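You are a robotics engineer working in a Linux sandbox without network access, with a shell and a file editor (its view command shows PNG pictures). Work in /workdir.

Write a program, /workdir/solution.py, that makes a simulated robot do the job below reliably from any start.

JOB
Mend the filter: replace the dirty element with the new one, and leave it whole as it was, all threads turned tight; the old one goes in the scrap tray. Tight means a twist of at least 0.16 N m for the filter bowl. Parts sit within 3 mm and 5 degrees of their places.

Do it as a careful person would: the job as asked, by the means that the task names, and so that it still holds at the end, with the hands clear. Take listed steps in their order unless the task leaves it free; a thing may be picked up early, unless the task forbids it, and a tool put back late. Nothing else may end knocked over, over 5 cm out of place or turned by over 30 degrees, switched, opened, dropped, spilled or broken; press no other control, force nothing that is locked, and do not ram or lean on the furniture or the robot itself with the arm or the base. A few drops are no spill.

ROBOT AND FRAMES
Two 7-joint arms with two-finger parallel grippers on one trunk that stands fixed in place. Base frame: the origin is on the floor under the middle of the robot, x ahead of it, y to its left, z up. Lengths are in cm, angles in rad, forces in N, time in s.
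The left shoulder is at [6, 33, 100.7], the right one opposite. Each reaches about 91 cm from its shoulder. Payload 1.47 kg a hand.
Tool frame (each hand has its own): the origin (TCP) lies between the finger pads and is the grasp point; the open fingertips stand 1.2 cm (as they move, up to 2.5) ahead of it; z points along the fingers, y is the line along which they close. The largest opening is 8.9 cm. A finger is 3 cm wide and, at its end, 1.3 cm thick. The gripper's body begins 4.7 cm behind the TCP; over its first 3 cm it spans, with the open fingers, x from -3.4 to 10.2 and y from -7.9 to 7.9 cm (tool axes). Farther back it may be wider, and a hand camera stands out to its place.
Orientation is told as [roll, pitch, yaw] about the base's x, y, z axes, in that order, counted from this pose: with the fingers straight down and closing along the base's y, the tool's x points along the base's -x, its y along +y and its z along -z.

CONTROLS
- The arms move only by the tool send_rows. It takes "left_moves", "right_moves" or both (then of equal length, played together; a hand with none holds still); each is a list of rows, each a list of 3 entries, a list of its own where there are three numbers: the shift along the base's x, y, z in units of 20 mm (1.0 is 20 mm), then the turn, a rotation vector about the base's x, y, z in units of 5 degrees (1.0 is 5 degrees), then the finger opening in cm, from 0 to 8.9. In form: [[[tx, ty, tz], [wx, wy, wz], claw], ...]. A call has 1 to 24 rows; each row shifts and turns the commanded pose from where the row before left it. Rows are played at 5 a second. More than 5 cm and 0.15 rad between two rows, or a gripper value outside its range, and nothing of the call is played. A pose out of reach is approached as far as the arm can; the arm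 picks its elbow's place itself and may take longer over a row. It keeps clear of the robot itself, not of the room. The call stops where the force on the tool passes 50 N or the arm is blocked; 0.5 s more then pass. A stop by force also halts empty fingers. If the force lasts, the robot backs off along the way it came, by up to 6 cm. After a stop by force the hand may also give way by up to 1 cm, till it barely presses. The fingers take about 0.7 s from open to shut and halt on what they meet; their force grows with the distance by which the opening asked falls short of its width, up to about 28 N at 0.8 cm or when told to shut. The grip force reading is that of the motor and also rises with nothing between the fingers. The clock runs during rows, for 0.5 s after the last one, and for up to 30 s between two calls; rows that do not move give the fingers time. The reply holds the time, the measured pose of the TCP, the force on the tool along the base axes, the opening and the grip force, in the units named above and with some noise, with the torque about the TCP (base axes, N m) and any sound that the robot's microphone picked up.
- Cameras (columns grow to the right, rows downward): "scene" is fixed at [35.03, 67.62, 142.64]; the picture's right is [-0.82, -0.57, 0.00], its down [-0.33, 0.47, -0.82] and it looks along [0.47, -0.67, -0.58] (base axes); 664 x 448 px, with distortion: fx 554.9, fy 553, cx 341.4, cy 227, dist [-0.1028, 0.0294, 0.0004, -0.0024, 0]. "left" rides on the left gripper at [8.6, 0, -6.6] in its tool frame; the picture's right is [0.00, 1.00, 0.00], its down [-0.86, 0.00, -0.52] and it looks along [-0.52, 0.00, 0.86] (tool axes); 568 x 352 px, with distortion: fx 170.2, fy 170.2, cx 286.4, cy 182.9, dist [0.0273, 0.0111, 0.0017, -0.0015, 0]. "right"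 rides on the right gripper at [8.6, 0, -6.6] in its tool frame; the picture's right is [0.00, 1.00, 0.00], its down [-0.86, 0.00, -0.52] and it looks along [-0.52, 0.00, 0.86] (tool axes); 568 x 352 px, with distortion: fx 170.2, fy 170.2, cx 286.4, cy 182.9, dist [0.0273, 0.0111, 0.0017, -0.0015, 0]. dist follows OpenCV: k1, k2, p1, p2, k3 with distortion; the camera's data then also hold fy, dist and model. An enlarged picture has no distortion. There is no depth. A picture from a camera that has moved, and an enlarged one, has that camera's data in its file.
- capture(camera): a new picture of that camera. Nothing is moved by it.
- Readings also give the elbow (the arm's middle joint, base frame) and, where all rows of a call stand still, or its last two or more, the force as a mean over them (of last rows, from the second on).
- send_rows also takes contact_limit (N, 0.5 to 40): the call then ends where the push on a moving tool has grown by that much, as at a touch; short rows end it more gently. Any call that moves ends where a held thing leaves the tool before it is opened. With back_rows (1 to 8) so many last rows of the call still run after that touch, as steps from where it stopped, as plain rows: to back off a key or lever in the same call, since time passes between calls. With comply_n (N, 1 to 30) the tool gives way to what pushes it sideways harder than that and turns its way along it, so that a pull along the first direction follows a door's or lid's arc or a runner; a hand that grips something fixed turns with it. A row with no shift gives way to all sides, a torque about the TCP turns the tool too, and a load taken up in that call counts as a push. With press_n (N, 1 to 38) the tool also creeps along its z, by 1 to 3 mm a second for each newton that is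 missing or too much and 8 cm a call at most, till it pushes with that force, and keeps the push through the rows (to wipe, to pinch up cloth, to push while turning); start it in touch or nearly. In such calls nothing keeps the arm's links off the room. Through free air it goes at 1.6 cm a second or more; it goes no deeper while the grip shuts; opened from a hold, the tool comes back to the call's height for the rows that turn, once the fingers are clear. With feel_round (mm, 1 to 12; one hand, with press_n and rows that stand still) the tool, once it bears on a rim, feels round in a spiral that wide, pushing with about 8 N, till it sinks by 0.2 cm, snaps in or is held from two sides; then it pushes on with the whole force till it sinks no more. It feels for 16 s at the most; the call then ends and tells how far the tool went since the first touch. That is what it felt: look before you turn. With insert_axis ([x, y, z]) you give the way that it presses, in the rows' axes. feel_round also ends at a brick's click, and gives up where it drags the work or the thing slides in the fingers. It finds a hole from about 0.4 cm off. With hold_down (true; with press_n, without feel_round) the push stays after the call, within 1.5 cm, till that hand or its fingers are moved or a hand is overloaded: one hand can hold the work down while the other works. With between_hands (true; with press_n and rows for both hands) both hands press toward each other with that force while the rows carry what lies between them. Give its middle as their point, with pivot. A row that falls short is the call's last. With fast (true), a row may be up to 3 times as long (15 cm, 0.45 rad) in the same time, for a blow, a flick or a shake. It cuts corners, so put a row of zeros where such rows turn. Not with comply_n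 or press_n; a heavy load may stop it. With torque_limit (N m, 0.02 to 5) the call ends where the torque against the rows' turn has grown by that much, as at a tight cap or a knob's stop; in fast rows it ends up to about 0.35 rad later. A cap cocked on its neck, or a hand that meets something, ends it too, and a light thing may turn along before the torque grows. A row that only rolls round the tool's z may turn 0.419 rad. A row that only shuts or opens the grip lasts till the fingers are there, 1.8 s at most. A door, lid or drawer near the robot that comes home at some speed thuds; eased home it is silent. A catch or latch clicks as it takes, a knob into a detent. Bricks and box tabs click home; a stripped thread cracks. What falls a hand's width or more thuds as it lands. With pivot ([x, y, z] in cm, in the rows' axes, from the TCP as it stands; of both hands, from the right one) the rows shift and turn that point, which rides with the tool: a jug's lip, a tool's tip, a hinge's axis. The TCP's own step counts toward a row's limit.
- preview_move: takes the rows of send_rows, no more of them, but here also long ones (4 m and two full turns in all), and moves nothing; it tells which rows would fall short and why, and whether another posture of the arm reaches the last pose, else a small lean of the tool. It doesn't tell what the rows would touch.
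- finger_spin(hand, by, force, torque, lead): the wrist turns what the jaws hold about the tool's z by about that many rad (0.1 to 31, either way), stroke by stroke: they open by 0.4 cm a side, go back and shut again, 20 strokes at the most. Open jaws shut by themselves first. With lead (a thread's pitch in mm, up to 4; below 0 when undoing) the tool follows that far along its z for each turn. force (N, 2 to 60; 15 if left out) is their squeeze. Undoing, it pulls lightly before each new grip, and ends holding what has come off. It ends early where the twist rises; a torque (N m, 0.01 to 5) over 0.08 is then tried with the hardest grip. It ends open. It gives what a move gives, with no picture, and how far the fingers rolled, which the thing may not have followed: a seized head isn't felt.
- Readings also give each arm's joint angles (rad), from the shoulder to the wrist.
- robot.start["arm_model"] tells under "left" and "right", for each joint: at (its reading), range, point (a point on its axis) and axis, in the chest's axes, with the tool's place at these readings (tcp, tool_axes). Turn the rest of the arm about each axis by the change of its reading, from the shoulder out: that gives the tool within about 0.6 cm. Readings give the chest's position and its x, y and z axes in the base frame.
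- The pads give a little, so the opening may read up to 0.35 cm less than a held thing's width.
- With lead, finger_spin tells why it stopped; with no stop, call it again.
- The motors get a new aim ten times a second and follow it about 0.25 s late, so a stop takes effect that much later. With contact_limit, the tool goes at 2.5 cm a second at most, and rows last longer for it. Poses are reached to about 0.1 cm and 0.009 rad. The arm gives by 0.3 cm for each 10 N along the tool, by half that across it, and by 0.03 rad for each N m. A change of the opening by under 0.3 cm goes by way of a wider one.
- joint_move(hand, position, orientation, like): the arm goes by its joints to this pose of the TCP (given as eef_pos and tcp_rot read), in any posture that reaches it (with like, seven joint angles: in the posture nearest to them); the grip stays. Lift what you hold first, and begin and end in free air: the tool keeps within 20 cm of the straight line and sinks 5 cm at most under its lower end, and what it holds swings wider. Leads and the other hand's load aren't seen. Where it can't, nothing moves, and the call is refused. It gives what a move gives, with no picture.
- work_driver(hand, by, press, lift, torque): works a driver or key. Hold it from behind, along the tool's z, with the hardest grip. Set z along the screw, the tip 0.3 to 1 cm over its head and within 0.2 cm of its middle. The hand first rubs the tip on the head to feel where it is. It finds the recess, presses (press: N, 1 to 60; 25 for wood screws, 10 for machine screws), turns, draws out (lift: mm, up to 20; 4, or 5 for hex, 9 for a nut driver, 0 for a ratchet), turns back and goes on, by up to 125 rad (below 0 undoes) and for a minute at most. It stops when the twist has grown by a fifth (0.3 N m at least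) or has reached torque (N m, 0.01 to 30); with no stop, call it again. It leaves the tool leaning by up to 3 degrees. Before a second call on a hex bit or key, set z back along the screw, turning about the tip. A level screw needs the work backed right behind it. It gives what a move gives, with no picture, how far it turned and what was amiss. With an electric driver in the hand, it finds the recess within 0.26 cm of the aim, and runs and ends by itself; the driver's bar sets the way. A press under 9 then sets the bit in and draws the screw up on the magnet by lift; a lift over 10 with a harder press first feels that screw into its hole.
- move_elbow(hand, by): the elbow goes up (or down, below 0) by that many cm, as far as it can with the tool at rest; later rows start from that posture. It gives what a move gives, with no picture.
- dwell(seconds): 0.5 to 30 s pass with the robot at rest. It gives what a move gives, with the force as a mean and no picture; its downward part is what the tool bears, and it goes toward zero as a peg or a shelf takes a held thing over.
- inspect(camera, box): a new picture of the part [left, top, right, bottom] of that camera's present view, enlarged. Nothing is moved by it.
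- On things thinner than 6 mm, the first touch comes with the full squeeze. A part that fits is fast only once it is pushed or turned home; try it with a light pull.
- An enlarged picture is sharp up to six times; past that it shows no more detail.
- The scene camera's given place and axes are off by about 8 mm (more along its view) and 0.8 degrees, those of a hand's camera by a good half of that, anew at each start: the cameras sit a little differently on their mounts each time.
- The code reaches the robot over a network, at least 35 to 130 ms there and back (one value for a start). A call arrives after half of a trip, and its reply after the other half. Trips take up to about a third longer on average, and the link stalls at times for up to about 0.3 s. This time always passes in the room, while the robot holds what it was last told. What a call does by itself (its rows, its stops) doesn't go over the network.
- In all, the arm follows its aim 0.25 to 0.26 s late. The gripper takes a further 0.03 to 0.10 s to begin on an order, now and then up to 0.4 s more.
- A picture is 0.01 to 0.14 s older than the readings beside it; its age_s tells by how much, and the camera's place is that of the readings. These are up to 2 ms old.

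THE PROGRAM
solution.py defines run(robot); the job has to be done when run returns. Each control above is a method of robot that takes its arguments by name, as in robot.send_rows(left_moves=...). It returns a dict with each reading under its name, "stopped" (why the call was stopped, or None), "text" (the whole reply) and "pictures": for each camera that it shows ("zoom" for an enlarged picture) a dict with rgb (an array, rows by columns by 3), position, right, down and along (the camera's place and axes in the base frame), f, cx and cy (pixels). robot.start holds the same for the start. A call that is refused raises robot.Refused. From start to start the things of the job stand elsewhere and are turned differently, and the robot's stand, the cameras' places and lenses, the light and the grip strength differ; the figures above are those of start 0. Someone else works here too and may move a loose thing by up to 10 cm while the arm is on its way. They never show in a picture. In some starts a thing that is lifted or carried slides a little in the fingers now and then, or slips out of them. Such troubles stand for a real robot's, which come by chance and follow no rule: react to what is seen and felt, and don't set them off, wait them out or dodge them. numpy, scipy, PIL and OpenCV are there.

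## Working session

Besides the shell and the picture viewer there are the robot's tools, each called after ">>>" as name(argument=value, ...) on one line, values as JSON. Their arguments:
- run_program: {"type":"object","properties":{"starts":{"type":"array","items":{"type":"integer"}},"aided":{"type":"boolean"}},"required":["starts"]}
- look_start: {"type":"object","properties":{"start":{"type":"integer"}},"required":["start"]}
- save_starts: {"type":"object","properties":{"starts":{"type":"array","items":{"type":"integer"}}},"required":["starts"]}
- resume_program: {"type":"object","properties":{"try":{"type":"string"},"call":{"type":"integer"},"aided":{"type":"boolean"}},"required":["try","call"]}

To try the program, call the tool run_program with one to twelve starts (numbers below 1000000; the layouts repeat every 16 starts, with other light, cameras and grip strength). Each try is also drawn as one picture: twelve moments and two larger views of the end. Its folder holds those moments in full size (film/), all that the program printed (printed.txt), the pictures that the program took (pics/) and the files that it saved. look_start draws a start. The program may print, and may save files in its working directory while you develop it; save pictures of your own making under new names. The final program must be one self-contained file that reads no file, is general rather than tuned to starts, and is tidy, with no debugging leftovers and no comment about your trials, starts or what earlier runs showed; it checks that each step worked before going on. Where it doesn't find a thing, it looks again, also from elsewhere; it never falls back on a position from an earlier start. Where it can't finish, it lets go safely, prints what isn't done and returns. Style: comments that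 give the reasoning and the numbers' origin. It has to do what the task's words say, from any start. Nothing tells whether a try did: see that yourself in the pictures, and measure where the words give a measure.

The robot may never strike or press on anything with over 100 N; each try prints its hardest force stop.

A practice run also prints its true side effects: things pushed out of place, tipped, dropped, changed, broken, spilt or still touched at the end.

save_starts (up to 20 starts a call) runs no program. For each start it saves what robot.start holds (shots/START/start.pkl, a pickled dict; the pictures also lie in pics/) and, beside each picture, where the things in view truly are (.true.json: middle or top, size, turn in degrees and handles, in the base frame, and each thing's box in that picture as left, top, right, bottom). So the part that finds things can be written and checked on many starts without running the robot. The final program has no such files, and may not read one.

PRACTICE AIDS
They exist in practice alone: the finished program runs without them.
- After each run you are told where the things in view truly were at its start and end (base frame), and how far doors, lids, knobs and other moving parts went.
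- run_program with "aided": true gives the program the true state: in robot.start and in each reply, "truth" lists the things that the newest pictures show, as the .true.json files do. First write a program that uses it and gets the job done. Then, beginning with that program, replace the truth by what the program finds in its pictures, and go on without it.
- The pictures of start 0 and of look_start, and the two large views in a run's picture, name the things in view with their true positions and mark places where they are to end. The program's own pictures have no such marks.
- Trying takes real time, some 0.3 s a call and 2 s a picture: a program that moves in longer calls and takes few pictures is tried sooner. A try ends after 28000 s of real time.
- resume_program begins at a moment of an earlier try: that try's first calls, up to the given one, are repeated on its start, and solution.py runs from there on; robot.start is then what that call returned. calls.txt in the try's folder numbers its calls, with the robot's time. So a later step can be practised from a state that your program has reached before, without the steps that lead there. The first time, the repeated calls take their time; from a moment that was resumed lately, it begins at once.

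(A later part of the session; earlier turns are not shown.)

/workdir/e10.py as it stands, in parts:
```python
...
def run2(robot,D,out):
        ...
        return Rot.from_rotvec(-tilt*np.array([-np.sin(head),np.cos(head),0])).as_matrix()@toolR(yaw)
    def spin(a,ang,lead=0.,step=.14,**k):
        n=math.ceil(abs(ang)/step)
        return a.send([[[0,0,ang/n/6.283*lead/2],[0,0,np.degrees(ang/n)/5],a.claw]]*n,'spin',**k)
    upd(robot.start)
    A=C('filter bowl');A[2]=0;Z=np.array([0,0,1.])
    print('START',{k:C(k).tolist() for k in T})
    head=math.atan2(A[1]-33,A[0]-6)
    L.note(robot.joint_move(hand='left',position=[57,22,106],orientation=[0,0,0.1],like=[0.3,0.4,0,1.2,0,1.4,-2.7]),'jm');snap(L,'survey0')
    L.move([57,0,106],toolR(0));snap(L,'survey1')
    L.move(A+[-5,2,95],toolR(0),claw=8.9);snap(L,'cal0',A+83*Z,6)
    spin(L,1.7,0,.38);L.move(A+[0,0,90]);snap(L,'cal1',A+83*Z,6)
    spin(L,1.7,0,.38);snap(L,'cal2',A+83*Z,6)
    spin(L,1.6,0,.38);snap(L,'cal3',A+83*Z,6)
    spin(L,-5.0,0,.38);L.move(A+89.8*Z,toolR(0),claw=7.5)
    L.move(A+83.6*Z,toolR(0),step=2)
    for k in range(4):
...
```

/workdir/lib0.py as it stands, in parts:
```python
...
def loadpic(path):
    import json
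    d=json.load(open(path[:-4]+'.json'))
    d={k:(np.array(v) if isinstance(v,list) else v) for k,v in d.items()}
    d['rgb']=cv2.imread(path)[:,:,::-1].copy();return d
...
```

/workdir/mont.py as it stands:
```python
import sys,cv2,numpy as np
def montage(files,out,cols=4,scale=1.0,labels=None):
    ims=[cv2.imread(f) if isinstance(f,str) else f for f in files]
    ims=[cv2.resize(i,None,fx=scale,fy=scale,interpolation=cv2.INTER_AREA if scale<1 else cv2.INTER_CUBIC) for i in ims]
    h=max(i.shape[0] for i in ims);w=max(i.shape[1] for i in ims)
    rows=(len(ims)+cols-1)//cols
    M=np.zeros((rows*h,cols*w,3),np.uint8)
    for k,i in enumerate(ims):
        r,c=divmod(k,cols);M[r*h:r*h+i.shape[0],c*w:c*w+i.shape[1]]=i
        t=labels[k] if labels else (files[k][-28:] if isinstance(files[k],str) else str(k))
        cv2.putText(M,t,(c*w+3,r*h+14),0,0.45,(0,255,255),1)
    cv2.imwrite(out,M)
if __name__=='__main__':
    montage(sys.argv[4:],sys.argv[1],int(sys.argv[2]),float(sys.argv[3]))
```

>>> run_program(starts=[16,17,18,19,20,21,22,23,24,25,26,27], aided=true)

```text
start 16: the program ran to its end; ended at 138 s after 102 calls; force stops 0; side effects: none; picture: runs/013_start16/film.png
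truly, at the start (base frame, cm): element middle [72.9, 20.5, 76.5], turned 51.0 degrees; filter bowl middle [68.5, 4.0, 83.0], turned -90.0 degrees; dirty element middle [68.5, 4.0, 82.0], turned -90.0 degrees; filter scrap top [62.3, -18.3, 74.4], turned -122.0 degrees; scrap tray middle [62.3, -18.3, 75.7], turned -122.0 degrees
truly, at the end (base frame, cm): element middle [68.5, 3.9, 82.0], turned 50.0 degrees; filter bowl middle [68.5, 4.0, 83.6], turned -23.0 degrees; dirty element middle [62.5, -18.2, 76.9], turned -106.0 degrees; filter scrap top [62.4, -18.3, 74.4], turned -122.0 degrees; scrap tray middle [62.4, -18.3, 75.7], turned -122.0 degrees; leaflet middle [101.5, 17.1, 87.3], turned -88.0 degrees
SLID element feel [-0.  -0.  -0.1] 2 [68.6, 3.9, 82.1] 3.11 stopped in row 4 (left hand): it sank and bears again, or is held from two sides; the commanded pose is now the measured one

start 17: the program ran to its end; ended at 138 s after 107 calls; force stops 0; side effects: none; picture: runs/013_start17/film.png
truly, at the start (base frame, cm): element middle [69.8, 25.3, 76.5], turned -150.0 degrees; filter bowl middle [68.5, 14.0, 83.0], turned -90.0 degrees; dirty element middle [68.5, 14.0, 82.0], turned -90.0 degrees; filter scrap top [61.0, -12.1, 74.4], turned -73.0 degrees; scrap tray middle [61.0, -12.1, 75.7], turned -73.0 degrees
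truly, at the end (base frame, cm): element middle [68.5, 14.1, 82.0], turned -157.0 degrees; filter bowl middle [68.5, 14.0, 83.6], turned -23.0 degrees; dirty element middle [61.1, -12.2, 76.9], turned -108.0 degrees; filter scrap top [61.1, -12.1, 74.4], turned -73.0 degrees; scrap tray middle [61.1, -12.1, 75.7], turned -73.0 degrees; leaflet middle [98.3, 42.4, 87.3], turned -80.0 degrees
MOVED element [69.8 25.3  0. ] [63.  25.9 76.5] hand [69.74 25.17 83.07]
MOVED element [63.  25.9  0. ] [62.1 26.  76.5] hand [62.87 25.74 83.  ]
SLID element feel [ 0.  0. -0.] 2 [68.5, 14.1, 82.0] 3.06 stopped in row 4 (left hand): it sank and bears again, or is held from two sides; the commanded pose is now the measured one

start 18: the program ran to its end; ended at 140 s after 100 calls; force stops 0; side effects: none; picture: runs/013_start18/film.png
truly, at the start (base frame, cm): element middle [55.7, 18.1, 76.5], turned 82.0 degrees; filter bowl middle [68.5, 4.0, 83.0], turned -90.0 degrees; dirty element middle [68.5, 4.0, 82.0], turned -90.0 degrees; filter scrap top [60.8, -19.1, 74.4], turned -61.0 degrees
truly, at the end (base frame, cm): element middle [68.6, 4.0, 82.0], turned 9.0 degrees; filter bowl middle [68.5, 4.0, 83.6], turned -24.0 degrees; dirty element middle [60.9, -19.1, 76.9], turned -107.0 degrees; filter scrap top [60.9, -19.1, 74.4], turned -61.0 degrees; scrap tray middle [60.9, -19.1, 75.7], turned -61.0 degrees; leaflet middle [101.4, 34.4, 87.3], turned -99.0 degrees

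start 19: the program ran to its end; ended at 138 s after 99 calls; force stops 0; side effects: none; picture: runs/013_start19/film.png
truly, at the start (base frame, cm): element middle [74.7, 17.4, 76.5], turned -155.0 degrees; filter bowl middle [68.5, 9.0, 83.0], turned -90.0 degrees; dirty element middle [68.5, 9.0, 82.0], turned -90.0 degrees; filter scrap top [67.0, -20.7, 74.4], turned -95.0 degrees; plastic cup middle [35.0, 83.0, 90.8], turned -81.0 degrees; plastic cup middle [22.0, 83.0, 90.8], turned -90.0 degrees; cup stack middle [35.0, 83.0, 87.7], turned -81.0 degrees; cup stack middle [22.0, 83.0, 87.7], turned -90.0 degrees; scrap tray middle [67.0, -20.7, 75.7], turned -95.0 degrees; plastic cup middle [35.0, 96.0, 90.8], turned -63.0 degrees; plastic cup middle [22.0, 96.0, 90.8], turned -72.0 degrees; cup stack middle [35.0, 96.0, 87.7], turned -63.0 degrees; cup stack middle [22.0, 96.0, 87.7], turned -72.0 degrees
truly, at the end (base frame, cm): element middle [68.6, 9.0, 82.0], turned -153.0 degrees; filter bowl middle [68.5, 9.0, 83.6], turned -23.0 degrees; dirty element middle [67.0, -20.5, 76.9], turned -112.0 degrees; filter scrap top [67.0, -20.7, 74.4], turned -95.0 degrees; scrap tray middle [67.0, -20.7, 75.7], turned -95.0 degrees; leaflet middle [95.4, 36.7, 87.3], turned -98.0 degrees

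start 20: the program ran to its end; ended at 140 s after 101 calls; force stops 0; side effects: none; picture: runs/013_start20/film.png
truly, at the start (base frame, cm): element middle [70.4, 29.2, 76.5], turned -156.0 degrees; filter bowl middle [68.5, 14.0, 83.0], turned -90.0 degrees; dirty element middle [68.5, 14.0, 82.0], turned -90.0 degrees; filter scrap top [63.1, -8.5, 74.4], turned -81.0 degrees; scrap tray middle [63.1, -8.5, 75.7], turned -81.0 degrees
truly, at the end (base frame, cm): element middle [68.4, 14.0, 82.0], turned -155.0 degrees; filter bowl middle [68.5, 14.0, 83.6], turned -23.0 degrees; dirty element middle [63.1, -8.6, 76.9], turned -105.0 degrees; filter scrap top [63.1, -8.5, 74.4], turned -81.0 degrees; scrap tray middle [63.1, -8.5, 75.7], turned -81.0 degrees; leaflet middle [99.2, 37.9, 87.3], turned -98.0 degrees

start 21: the program ran to its end; ended at 140 s after 104 calls; force stops 0; side effects: none; picture: runs/013_start21/film.png
truly, at the start (base frame, cm): element middle [73.5, 13.4, 76.5], turned -32.0 degrees; filter bowl middle [68.5, 4.0, 83.0], turned -90.0 degrees; dirty element middle [68.5, 4.0, 82.0], turned -90.0 degrees; filter scrap top [61.1, -13.6, 74.4], turned -110.0 degrees; scrap tray middle [61.1, -13.6, 75.7], turned -110.0 degrees
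truly, at the end (base frame, cm): element middle [68.5, 4.1, 82.0], turned -30.0 degrees; filter bowl middle [68.5, 4.0, 83.6], turned -23.0 degrees; dirty element middle [61.1, -13.4, 76.9], turned -114.0 degrees; filter scrap top [61.1, -13.6, 74.4], turned -110.0 degrees; scrap tray middle [61.1, -13.6, 75.7], turned -110.0 degrees; leaflet middle [93.3, 34.2, 87.3], turned -87.0 degrees
MOVED element [73.5 13.4  0. ] [71.7 18.4 76.5] hand [73.44 13.52 82.9 ]
SLID element feel [-0.   0.   0.1] 0 [68.5, 4.1, 82.0] 2.99 stopped in row 4 (left hand): it sank and bears again, or is held from two sides; the commanded pose is now the measured one

start 22: the program ran to its end; ended at 142 s after 101 calls; force stops 0; side effects: none; picture: runs/013_start22/film.png
truly, at the start (base frame, cm): element middle [70.6, 14.0, 76.5], turned 18.0 degrees; filter bowl middle [68.5, 4.0, 83.0], turned -90.0 degrees; dirty element middle [68.5, 4.0, 82.0], turned -90.0 degrees; filter scrap top [61.9, -14.6, 74.4], turned -113.0 degrees; scrap tray middle [61.9, -14.6, 75.7], turned -113.0 degrees
truly, at the end (base frame, cm): element middle [68.5, 4.0, 82.0], turned 17.0 degrees; filter bowl middle [68.5, 4.0, 83.6], turned -25.0 degrees; dirty element middle [62.0, -14.7, 76.9], turned -102.0 degrees; filter scrap top [62.0, -14.6, 74.4], turned -113.0 degrees; scrap tray middle [62.0, -14.6, 75.7], turned -113.0 degrees; leaflet middle [99.9, 19.6, 87.3], turned -100.0 degrees

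start 23: the program ran to its end; ended at 105 s after 73 calls; force stops 0; side effects: none; picture: runs/013_start23/film.png
truly, at the start (base frame, cm): element middle [65.1, 32.1, 76.5], turned 103.0 degrees; filter bowl middle [68.5, 4.0, 83.0], turned -90.0 degrees; dirty element middle [68.5, 4.0, 82.0], turned -90.0 degrees; filter scrap top [72.0, -24.4, 74.4], turned -64.0 degrees
truly, at the end (base frame, cm): element middle [66.4, 24.5, 76.5], turned 84.0 degrees; filter bowl middle [57.1, 3.1, 78.5], turned -22.0 degrees; dirty element middle [71.7, -24.2, 76.9], turned -113.0 degrees; filter scrap top [72.0, -24.4, 74.4], turned -64.0 degrees; scrap tray middle [72.0, -24.4, 75.7], turned -64.0 degrees; leaflet middle [102.3, 37.3, 87.3], turned -87.0 degrees
SLID filter bowl down [-0.  -0.1  0.4] 0 [57.0, 3.1, 79.1] 5.2 None
FAIL RuntimeError('stopped')

start 24: the program ran to its end; ended at 140 s after 110 calls; force stops 0; side effects: none; picture: runs/013_start24/film.png
truly, at the start (base frame, cm): element middle [59.4, 19.7, 76.5], turned -43.0 degrees; filter bowl middle [68.5, 9.0, 83.0], turned -90.0 degrees; dirty element middle [68.5, 9.0, 82.0], turned -90.0 degrees; filter scrap top [67.2, -14.3, 74.4], turned -60.0 degrees; scrap tray middle [67.2, -14.3, 75.7], turned -60.0 degrees
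truly, at the end (base frame, cm): element middle [68.6, 9.0, 82.0], turned -134.0 degrees; filter bowl middle [68.5, 9.0, 83.6], turned -23.0 degrees; dirty element middle [67.5, -14.3, 76.9], turned -107.0 degrees; filter scrap top [67.2, -14.3, 74.4], turned -60.0 degrees; scrap tray middle [67.2, -14.3, 75.7], turned -60.0 degrees; leaflet middle [100.9, 20.4, 87.3], turned -105.0 degrees
MOVED element [59.4 19.7  0. ] [65.8 21.6 76.5] hand [59.3  19.79 82.98]
MOVED element [65.8 21.6  0. ] [68.  22.3 76.5] hand [65.87 21.73 82.83]

start 25: the program ran to its end; ended at 138 s after 99 calls; force stops 0; side effects: none; picture: runs/013_start25/film.png
truly, at the start (base frame, cm): element middle [77.0, 27.3, 76.5], turned -43.0 degrees; filter bowl middle [68.5, 4.0, 83.0], turned -90.0 degrees; dirty element middle [68.5, 4.0, 82.0], turned -90.0 degrees; filter scrap top [61.8, -16.1, 74.4], turned -93.0 degrees; plastic cup middle [35.0, 78.0, 90.8], turned -81.0 degrees; plastic cup middle [22.0, 78.0, 90.8], turned -90.0 degrees; cup stack middle [35.0, 78.0, 87.7], turned -81.0 degrees; cup stack middle [22.0, 78.0, 87.7], turned -90.0 degrees; plastic cup middle [35.0, 91.0, 90.8], turned -63.0 degrees; cup stack middle [35.0, 91.0, 87.7], turned -63.0 degrees; cup stack middle [22.0, 91.0, 87.7], turned -72.0 degrees; duct tape middle [55.0, 85.0, 82.4], turned 0.0 degrees; scrap tray middle [61.8, -16.1, 75.7], turned -93.0 degrees
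truly, at the end (base frame, cm): element middle [68.6, 4.0, 82.0], turned -43.0 degrees; filter bowl middle [68.5, 4.0, 83.6], turned -23.0 degrees; dirty element middle [61.8, -16.2, 76.9], turned -107.0 degrees; filter scrap top [61.8, -16.1, 74.4], turned -93.0 degrees; scrap tray middle [61.8, -16.1, 75.7], turned -93.0 degrees; leaflet middle [99.2, 22.9, 87.3], turned -102.0 degrees

start 26: the program ran to its end; ended at 130 s after 100 calls; force stops 0; side effects: none; picture: runs/013_start26/film.png
truly, at the start (base frame, cm): element middle [76.3, 25.6, 76.5], turned 71.0 degrees; filter bowl middle [68.5, 14.0, 83.0], turned -90.0 degrees; dirty element middle [68.5, 14.0, 82.0], turned -90.0 degrees; filter scrap top [67.9, -13.8, 74.4], turned -107.0 degrees; scrap tray middle [67.9, -13.8, 75.7], turned -107.0 degrees
truly, at the end (base frame, cm): element middle [68.5, 13.9, 82.0], turned 70.0 degrees; filter bowl middle [68.5, 14.0, 83.6], turned -19.0 degrees; dirty element middle [67.8, -13.9, 76.9], turned -111.0 degrees; filter scrap top [68.0, -13.8, 74.4], turned -107.0 degrees; scrap tray middle [68.0, -13.8, 75.7], turned -107.0 degrees; leaflet middle [96.1, 31.9, 87.3], turned -78.0 degrees
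SLID filter bowl down [-0.2 -0.   0.9] 0 [57.1, 13.0, 78.5] 5.13 None

start 27: the program ran to its end; ended at 143 s after 99 calls; force stops 0; side effects: none; picture: runs/013_start27/film.png
truly, at the start (base frame, cm): element middle [62.3, 10.6, 76.5], turned -168.0 degrees; filter bowl middle [68.5, -1.0, 83.0], turned -90.0 degrees; dirty element middle [68.5, -1.0, 82.0], turned -90.0 degrees; filter scrap top [70.3, -23.0, 74.4], turned -79.0 degrees; scrap tray middle [70.3, -23.0, 75.7], turned -79.0 degrees
truly, at the end (base frame, cm): element middle [68.5, -1.0, 82.0], turned 119.0 degrees; filter bowl middle [68.5, -1.0, 83.6], turned -24.0 degrees; dirty element middle [70.5, -23.3, 76.9], turned -108.0 degrees; filter scrap top [70.3, -23.0, 74.4], turned -79.0 degrees; scrap tray middle [70.3, -23.0, 75.7], turned -79.0 degrees; leaflet middle [99.5, 15.1, 87.3], turned -82.0 degrees
```

```bash
cd /workdir; grep -B4 Traceback runs/013_start23/log.txt | cut -c1-330; python3 - <<'E'
import pickle,cv2
from mont import montage
D=pickle.load(open('runs/013_start21/data.pkl','rb'))
ims=[];lab=[]
for d in D:
    i=d['zoom'] if d['zoom'] is not None else d['wide']
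    ims.append(i['rgb'][:,:,::-1].copy());lab.append(d['tag'])
montage(ims,'v/a.png',4,0.85,lab)
E
```

```text
REL grip element [0.05 0.01 2.93] tilt 0 w 3.01 at [65.3, 32.1, 76.5]
move t 103.2 p [64.24, 32.16, 87.81] r [0.0, 0.002, 1.566] F [-0.8, -0.1, 0.4] T [0.01, 0.05, 0.0] w 3.01 27.9 q1,7 0.0 -1.559  
REL lift element [0.15 0.04 2.91] tilt 0 w 3.01 at [64.2, 32.0, 84.9]
move t 105.1 p [66.65, 16.25, 88.28] r [-0.002, 0.0, 0.855] F [0.5, -0.5, -0.6] T [0.07, 0.06, -0.01] w 0.02 21.9 q1,7 0.12 -1.943 STOP stopped in row 7 (left hand): the held thing left the tool; the commanded pose is now the measured one
Traceback (most recent call last):
```

View /workdir/v/a.png

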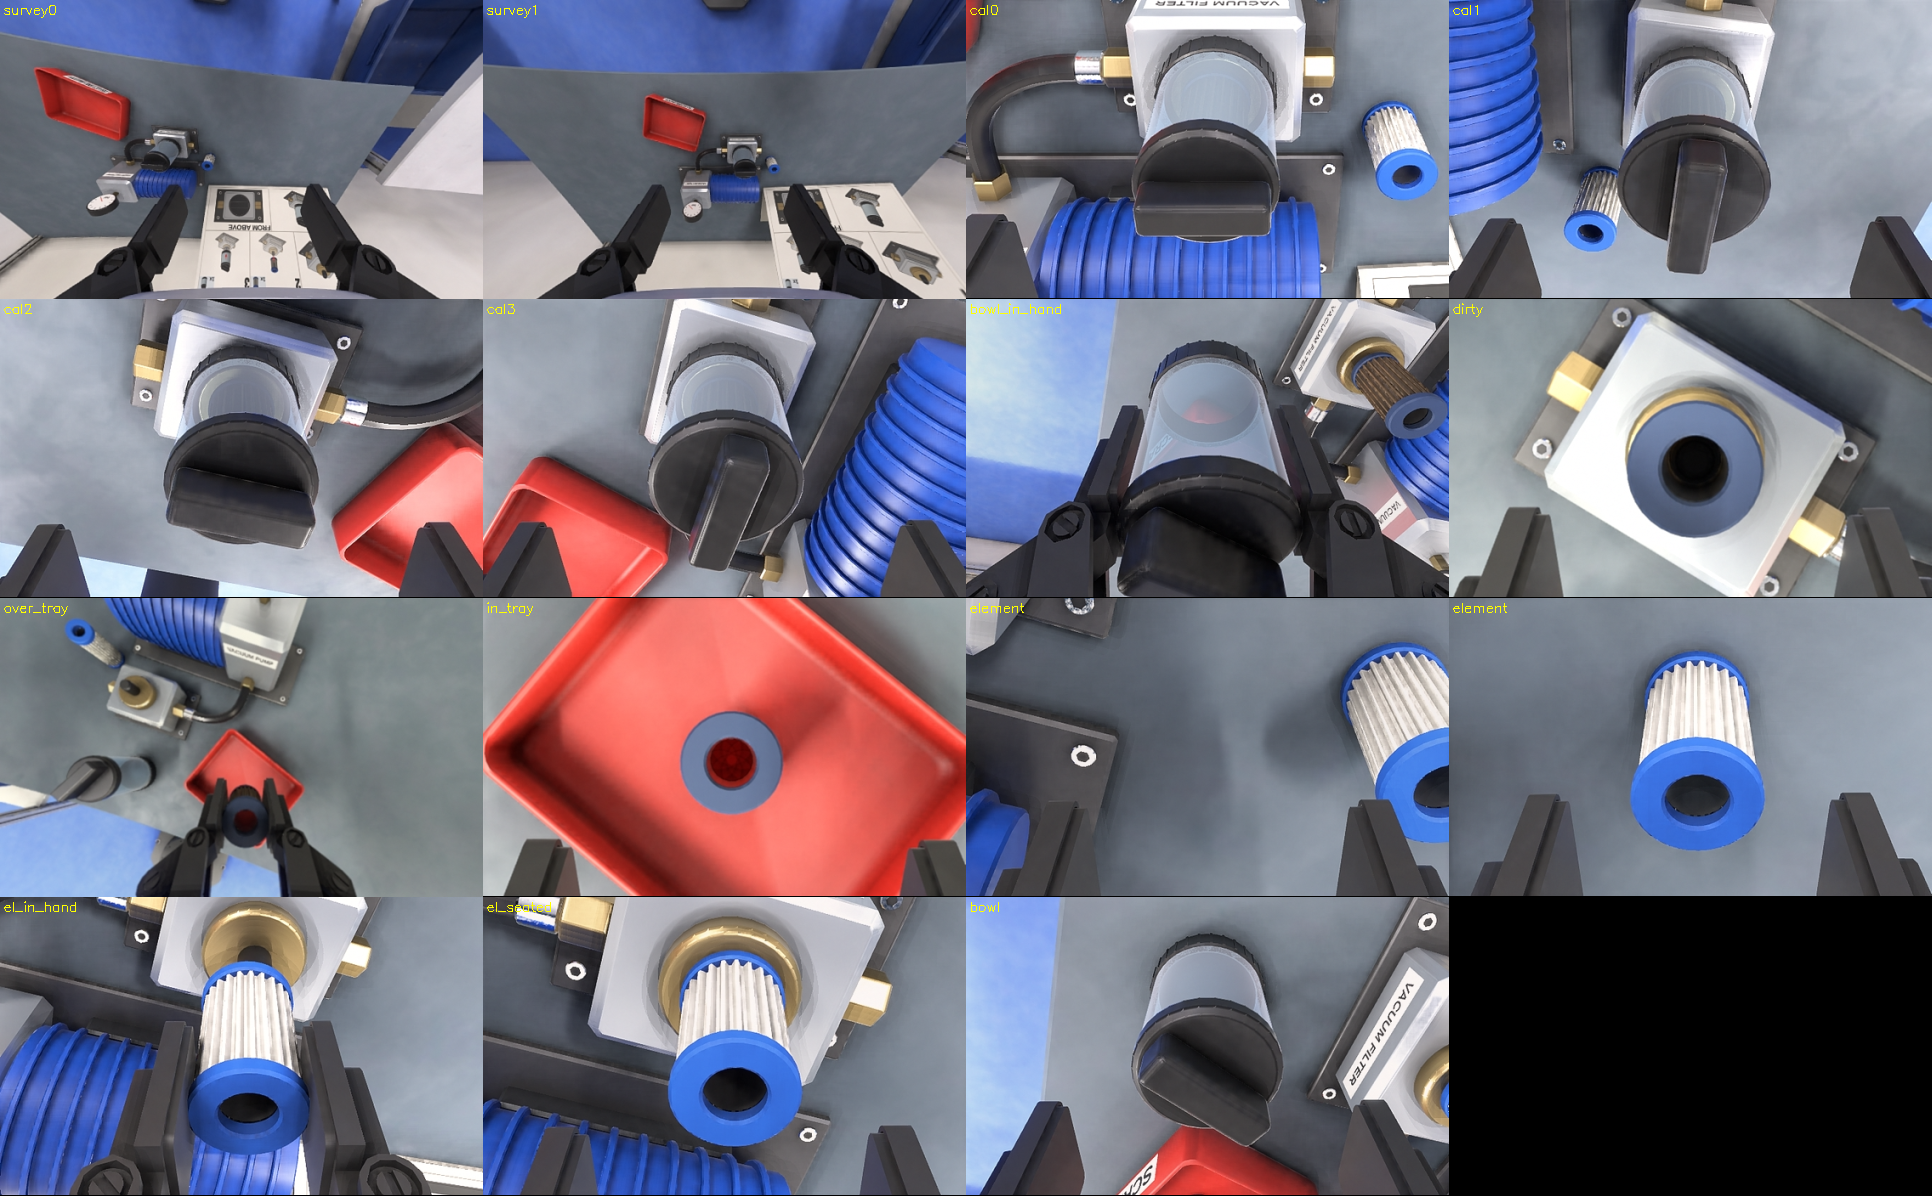

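```bash
cd /workdir; mkdir -p data; for s in 16 17 18 19 20 21 22 23 24 25 26 27; do cp runs/013_start$s/data.pkl data/$s.pkl; done
cat > t.py <<'E'
from lib0 import *
from mont import montage
# rectified side profile: for a bowl seen by the hand camera, sample the near meridian and print luma against height
D=pickle.load(open('data/22.pkl','rb'))
s=loadpic('runs/002_start0/pics/006_zoom.png');e=loadpic('runs/002_start0/pics/007_zoom.png');b=loadpic('runs/009_start0/pics/119_zoom.png')
ims=[s['rgb'][40:300,230:430],e['rgb'][80:370,230:430],b['rgb'][150:350,220:420]]
ims=[cv2.resize(i[:,:,::-1],None,fx=3,fy=3,interpolation=cv2.INTER_CUBIC) for i in ims]
ims[0]=(255*(ims[0]/255.)**.6).astype(np.uint8)
montage(ims,'v/a.png',3)
for d in D: print(d['tag'],d['p'],d['zoom']['f'] if d['zoom'] else '',d['wide']['rgb'].mean())
E
python3 t.py
```

```text
survey0 [ 57.08  22.06 105.91]  124.70569582266326
survey1 [ 57.19   0.13 106.1 ]  122.71997039052496
cal0 [63.22  5.42 95.  ] 673.7 109.54599471830986
cal1 [68.36  3.99 90.26] 475.9 92.03692514938113
cal2 [68.48  3.98 90.1 ] 472.5 103.57494898367477
cal3 [68.49  4.02 90.12] 476.1 99.77421608247973
bowl_in_hand [56.94  3.16 90.  ] 340.2 102.32119444889031
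dirty [66.    2.32 88.  ] 713.3 126.21806811513018
over_tray [ 62.18 -14.33  88.25]  128.9810105900555
in_tray [ 58.71 -15.69  89.53] 798.7 130.45400028008962
element [70.7  13.65 82.99] 688.7 98.8577578158344
el_in_hand [68.64  4.2  87.94] 479.2 96.16765031476739
el_seated [68.31  3.98 89.52] 730.2 113.16592142819036
bowl [57.28  3.04 86.27] 480.2 92.39347091069142
```

View /workdir/v/a.png

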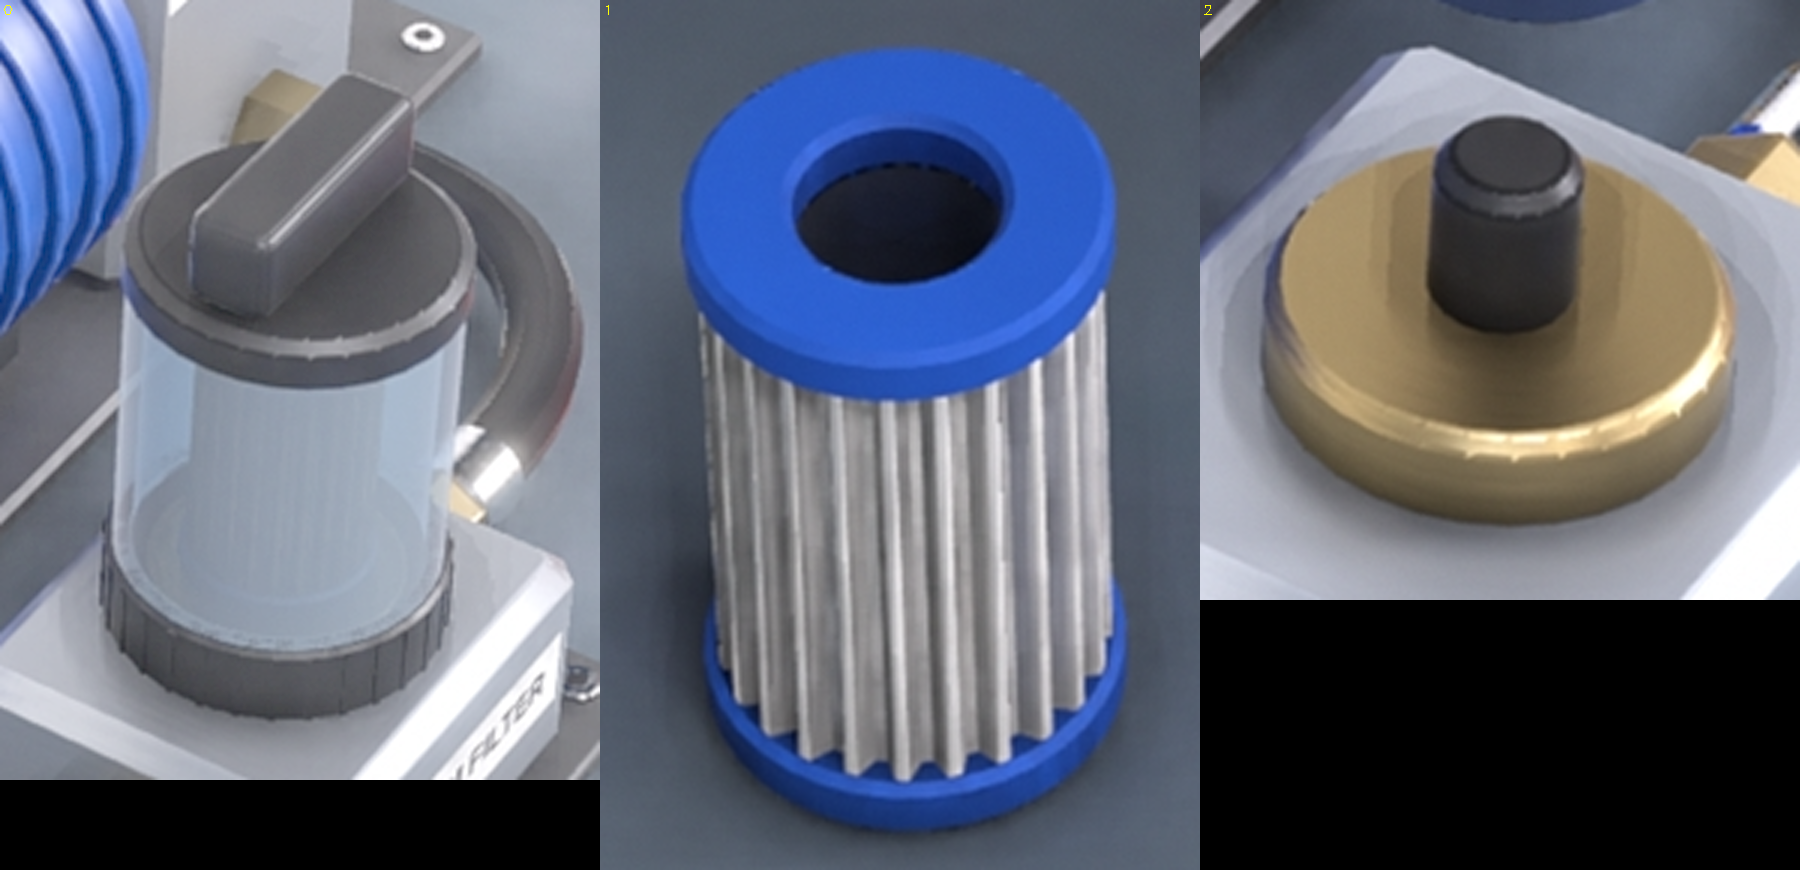

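```bash
mkdir -p /workdir/src; cd /workdir; cat > src/a_head.py <<'E'
"""Replace the element of a vacuum filter.

The bowl is unscrewed and stood on the bench, the dirty element goes into the
scrap tray, the new one onto the spigot, and the bowl is screwed on again.
Every part is found with the hand cameras by fitting its outline, is looked at
again just before it is touched, and is set down by touch.

Lengths are in cm, angles in rad, forces in N; all in the base frame unless said.
"""
import math
from collections import namedtuple

import cv2
import numpy as np
from scipy import ndimage
from scipy.spatial.transform import Rotation

UP = np.array([0.0, 0.0, 1.0])
TURN = 2 * math.pi


class Failed(Exception):
    """A step cannot be finished."""


class Lost(Exception):
    """The held part has left the fingers."""


def unit(v):
    return v / np.maximum(np.linalg.norm(v, axis=-1, keepdims=True), 1e-9)


def dot(a, b):
    return np.sum(a * b, axis=-1)


def rotation(vector):
    return Rotation.from_rotvec(vector).as_matrix()


def level(angle):
    """The horizontal unit vector with this bearing."""
    return np.array([math.cos(angle), math.sin(angle), 0.0])


def bearing(v):
    return math.atan2(v[1], v[0])


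def wrap(angle, period=TURN):
    return (angle + period / 2) % period - period / 2


def apart(a, b):
    """Horizontal distance."""
    return np.linalg.norm((np.asarray(a) - b)[..., :2], axis=-1)


def at_height(p, z):
    return np.array([p[0], p[1], z])


def angle_between(a, b):
    return math.acos(np.clip(dot(unit(a), unit(b)), -1, 1))
E
cat > vis.py <<'E'
exec(open('/workdir/src/a_head.py').read())
# A rim is a circle where a band of the part's colour ends: height over the foot, radius, the side (+1 up) on which the band lies,
Rim = namedtuple("Rim", "height radius side outer")
Shape = namedtuple("Shape", "name length radius colour rims")
BOWL = Shape("bowl", 9.0, 2.7, "black", [Rim(0.0, 2.68, 1, True), Rim(1.3, 2.52, -1, False), Rim(6.5, 2.6, 1, False), Rim(7.1, 2.6, -1, True)])
CAPS = [Rim(0.05, 1.55, 1, True), Rim(0.4, 1.42, -1, False), Rim(4.6, 1.55, 1, False), Rim(4.95, 1.55, -1, True)]
NEW = Shape("new element", 5.0, 1.55, "blue", CAPS)
OLD = Shape("dirty element", 5.0, 1.55, "dull blue", CAPS)
STEP = {"black": 0.35, "blue": 0.18, "dull blue": 0.08}

class View:
    def __init__(self, picture, mount=np.zeros(6), hand=None):
        self.picture = picture
        self.rgb = picture["rgb"].astype(np.float32)
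        self.hand = hand
        self.layers = {}
        self.correct(mount)

    def correct(self, mount):
        told = np.array([self.picture[k] for k in ("right", "down", "along")], float).T
        self.eye = self.picture["position"] + told @ mount[:3]
        self.axes = told @ rotation(mount[3:])

    def project(self, points):
        pic = self.picture
        d = (points - self.eye) @ self.axes
        depth = np.maximum(d[..., 2], 1e-3)
        x, y = np.clip(d[..., 0] / depth, -3, 3), np.clip(d[..., 1] / depth, -3, 3)
        if "dist" in pic:
            k1, k2, p1, p2, k3 = pic["dist"]
            r2 = x * x + y * y
            gain = 1 + r2 * (k1 + r2 * (k2 + r2 * k3))
            x, y = (x * gain + 2 * p1 * x * y + p2 * (r2 + 2 * x * x),
                    y * gain + 2 * p2 * x * y + p1 * (r2 + 2 * y * y))
        return pic["f"] * x + pic["cx"], pic.get("fy", pic["f"]) * y + pic["cy"]

    def pixel(self, point):
        """The size of one pixel at that point, in cm."""
        return max(float((point - self.eye) @ self.axes[:, 2]), 1.0) / self.picture["f"]

    def layer(self, colour):
        if colour not in self.layers:
            r, g, b = cv2.GaussianBlur(self.rgb, (0, 0), 0.7).transpose(2, 0, 1)
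            if colour == "black":
                value = -np.log((r + g + b) / 3 + 15)
            elif colour == "red":
                value = (r - (g + b) / 2) / (r + (g + b) / 2 + 30)
            else:
                value = (b - r) / (b + r + 30)
            self.layers[colour] = value
        return self.layers[colour]

    def sample(self, colour, points):
        u, v = self.project(points)
        return ndimage.map_coordinates(self.layer(colour), [v, u], order=1, cval=np.nan)

    def sees(self, points):
        u, v = self.project(points)
        rows, columns = self.rgb.shape[:2]
        inside = (u > 2) & (u < columns - 3) & (v > 2) & (v < rows - 3)
        if self.hand is None:
            return inside
        tcp, tool, width = self.hand
        start, ray = (self.eye - tcp) @ tool, (points - self.eye) @ tool
        ray = np.where(np.abs(ray) < 1e-6, 1e-6, ray)
        tip = 2.5 - 1.3 * (width / 8.9) ** 2
        gap = width / 2
        for side in (-1, 1):
            for low, high in (((-1.6, side * gap, -2.0), (1.6, side * (gap + 1.3), tip)),
                              ((-1.8, side * (gap + 0.3), -7.0), (1.8, side * (gap + 3.0), -1.0))):
                a, b = (low - start) / ray, (high - start) / ray
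                enter, leave = np.minimum(a, b).max(-1), np.maximum(a, b).min(-1)
                inside &= ~((enter < leave) & (enter < 1))
        return inside


def outline(shape, foot, axis, eye, count):
    foot, axis = foot[..., None, :], axis[..., None, :]
    above = dot(eye - foot, axis)
    aside = eye - foot - above[..., None] * axis + 1e-6
    toward = unit(aside)
    across = np.cross(axis, toward)
    graze = np.arccos(np.minimum(1, shape.radius / np.linalg.norm(aside, axis=-1)))
    spread = np.linspace(-1, 1, count)
    points, normals, shown = [], [], []
    for rim in shape.rims:
        face = rim.outer & ((above - rim.height) * rim.side < 0)
        angle = np.where(face, math.pi + spread * (math.pi - graze), spread * graze * 0.85)[..., None]
        radial = np.cos(angle) * toward + np.sin(angle) * across
        p = foot + rim.height * axis + rim.radius * radial
        n = unit(np.cross(np.cross(axis, radial), p - eye))
        points.append(p)
        normals.append(n * np.sign(dot(n, rim.side * axis - rim.outer * radial))[..., None])
        shown.append(np.broadcast_to(face | (graze > 0.4), p.shape[:-1]))
    flanks = np.repeat([-1, 1], max(1, count // 8))
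    share = np.tile(np.linspace(0, 1, len(flanks) // 2 + 2)[1:-1], 2)[:, None]
    for low, high in (shape.rims[:2], shape.rims[2:]):
        angle = (graze * flanks)[..., None]
        radial = np.cos(angle) * toward + np.sin(angle) * across
        p = foot + (low.height + share * (high.height - low.height)) * axis + max(low.radius, high.radius) * radial
        points.append(p)
        normals.append(-radial)
        shown.append(np.broadcast_to(graze > 0.4, p.shape[:-1]))
    return np.concatenate(points, -2), np.concatenate(normals, -2), np.concatenate(shown, -1)


def contrast(view, shape, foot, axis, offset):
    p, n, shown = outline(shape, foot, axis, view.eye, 9)
    step = view.sample(shape.colour, p + offset * n) - view.sample(shape.colour, p - offset * n)
    step = np.nan_to_num(np.tanh(step / STEP[shape.colour])) * shown
    return step.sum(-1) / np.maximum(shown.sum(-1), 18)


def edges(view, shape, foot, axis, reach):
    p, n, shown = outline(shape, foot, axis, view.eye, 32)
    shown = shown & view.sees(p)
    pixel = view.pixel(foot + axis * shape.length / 2)
    half = max(3, int(reach / pixel * 2))
    s = np.arange(-half - 4, half + 5) * pixel / 2
    profile = view.sample(shape.colour, p[:, None] + s[:, None] * n[:, None])
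    rise = np.nan_to_num(profile[:, 8:] - profile[:, :-8]) / STEP[shape.colour]
    s = s[4:-4]
    peak = np.argmax(np.tanh(rise / 3) * np.exp(-0.5 * (s / s[-1]) ** 2), axis=1)
    near = np.abs(np.arange(len(s)) - peak[:, None]) <= 4
    strength = (rise * near).max(1)
    weight = np.maximum(rise - 0.5 * strength[:, None], 0) * near + 1e-9
    shift = (weight * s).sum(1) / weight.sum(1)
    return p, n, shift, shown & (strength > 0.5), shown
E
cat > t.py <<'E'
from vis import *
import vis,pickle,glob
np.set_printoptions(precision=3,suppress=True,linewidth=160)
TN={'bowl':'filter bowl','new element':'element','dirty element':'dirty element'}
def tfoot(d,sh):
    t=d['truth'][TN[sh.name]];return np.array(t['centre'])-[0,0,sh.length/2]
obs=[]
starts=sorted(glob.glob('data/*.pkl'))
for k,f in enumerate(starts):
    for d in pickle.load(open(f,'rb')):
        if d['tag'] in('cal0','cal1','cal2','cal3','bowl'): sh=BOWL
        elif d['tag']=='el_seated': sh=NEW
        else: continue
        obs.append([k,sh.name,View(d['zoom'],hand=(d['p'],d['R'],d['w'])),tfoot(d,sh),d['tag']])
        if d['tag']=='cal0':
            pass
M=np.zeros((len(starts),6));SH={'bowl':BOWL,'new element':NEW};OFF=np.zeros((len(obs),2))
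g=np.stack(np.meshgrid(*[np.arange(-.8,.81,.1)]*2,[0]),-1).reshape(-1,3)
for k in range(len(starts)):
    o=[o for o in obs if o[0]==k and o[4]=='cal1'][0]
    c=contrast(o[2],BOWL,o[3]+g,UP,.15);M[k,:3]=-g[c.argmax()]@o[2].axes
for it,reach in enumerate([.4,.3,.2,.2,.12,.12,.1,.1]):
    n0=6*len(starts);n1=n0+16;NP=n1+2*len(obs);J=[];b=[]
    for j,(k,name,v,foot,tag) in enumerate(obs):
        v.correct(M[k]);sh=SH[name];foot=foot+[*OFF[j],0]
        p,n,s,ok,shown=edges(v,sh,foot,UP,reach)
        A=np.zeros((len(p),NP));A[:,6*k:6*k+3]=-n@v.axes;A[:,6*k+3:6*k+6]=-np.cross(p-v.eye,n)@v.axes
        rad=unit((p-foot)*[1,1,0]);o=n0+(0 if name=='bowl' else 8)
        for i in range(4):
            sl=slice(32*i,32*i+32);A[sl,o+2*i]=n[sl,2];A[sl,o+2*i+1]=dot(n,rad)[sl]
        A[:,n1+2*j:n1+2*j+2]=n[:,:2]
        ok[128:]=False
        J.append(A[ok]);b.append(s[ok])
    J=np.concatenate(J);b=np.concatenate(b);x=np.zeros(NP)
    sig=np.r_[np.tile([.3]*3+[.005]*3,len(starts)),[.3 if it>1 else .001]*16,np.repeat([.001 if o[4][:3]=='cal' else .03 for o in obs],2)];cur=np.r_[M.ravel(),np.zeros(16),OFF.ravel()]
    for _ in range(5):
        w=1/(1+((b-J@x)/(reach/4))**2)/.06**2
        x=np.linalg.solve(J.T@(J*w[:,None])+np.diag(1/sig**2),J.T@(w*b)-cur/sig**2)
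    M+=x[:n0].reshape(-1,6);OFF+=x[n1:].reshape(-1,2)
    for name,o in(('bowl',n0),('new element',n0+8)):
        SH[name]=SH[name]._replace(rims=[r._replace(height=r.height+x[o+2*i],radius=r.radius+x[o+2*i+1]) for i,r in enumerate(SH[name].rims)])
    print(reach,len(b),np.median(np.abs(b-J@x)))
print(M)
for s in SH.values(): print(np.array([r[:2] for r in s.rims]))
pickle.dump(M,open('data/mounts.pk','wb'))
from mont import montage
ims=[]
for j,(k,name,v,foot,tag) in list(enumerate(obs))[:6]+list(enumerate(obs))[30:36]:
    v.correct(M[k]);p,n,s,ok,shown=edges(v,SH[name],foot+[*OFF[j],0],UP,.1);im=v.picture['rgb'][:,:,::-1].copy()
    for u,w,o,sh_,ss in zip(*v.project(p),ok,shown,s): cv2.circle(im,(int(round(u)),int(round(w))),1,(0,255,0) if o and abs(ss)<.06 else (0,0,255) if sh_ else (255,0,255),-1)
    ims.append(im)
montage(ims,'v/a.png',4,.85)
E
python3 t.py
```

```text
0.4 8740 0.03713405609741674
0.3 8696 0.034053566711842134
0.2 8605 0.02796269486569679
0.2 8600 0.027787757824833618
0.12 8506 0.025951335893341372
0.12 8499 0.025694956014345544
0.1 8420 0.02494122738335359
0.1 8419 0.024701300834518956
[[ 0.405  0.192 -0.176 -0.004  0.002  0.009]
 [ 0.026 -0.662 -0.208 -0.    -0.002 -0.001]
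 [-0.421  0.048  0.048 -0.    -0.004  0.007]
 [-0.062  0.378 -0.216  0.008 -0.005  0.005]
 [ 0.108  0.035 -0.731  0.004 -0.004  0.009]
 [ 0.072  0.057  0.38  -0.005 -0.006  0.008]
 [ 0.185  0.253  0.298 -0.    -0.004  0.005]
 [ 0.012 -0.161 -0.217 -0.003  0.006 -0.005]
 [ 0.514 -0.586  0.136  0.007  0.001  0.006]
 [-0.614 -0.254 -0.286  0.004  0.005 -0.005]
 [-0.495 -0.149  0.79   0.009 -0.009  0.003]
 [-0.067 -0.118 -0.051  0.002  0.001 -0.002]]
[[-0.174  2.713]
 [ 1.167  2.594]
 [ 6.274  2.579]
 [ 6.959  2.536]]
[[-0.14   1.549]
 [ 0.39   1.446]
 [ 4.377  1.534]
 [ 4.699  1.544]]
```

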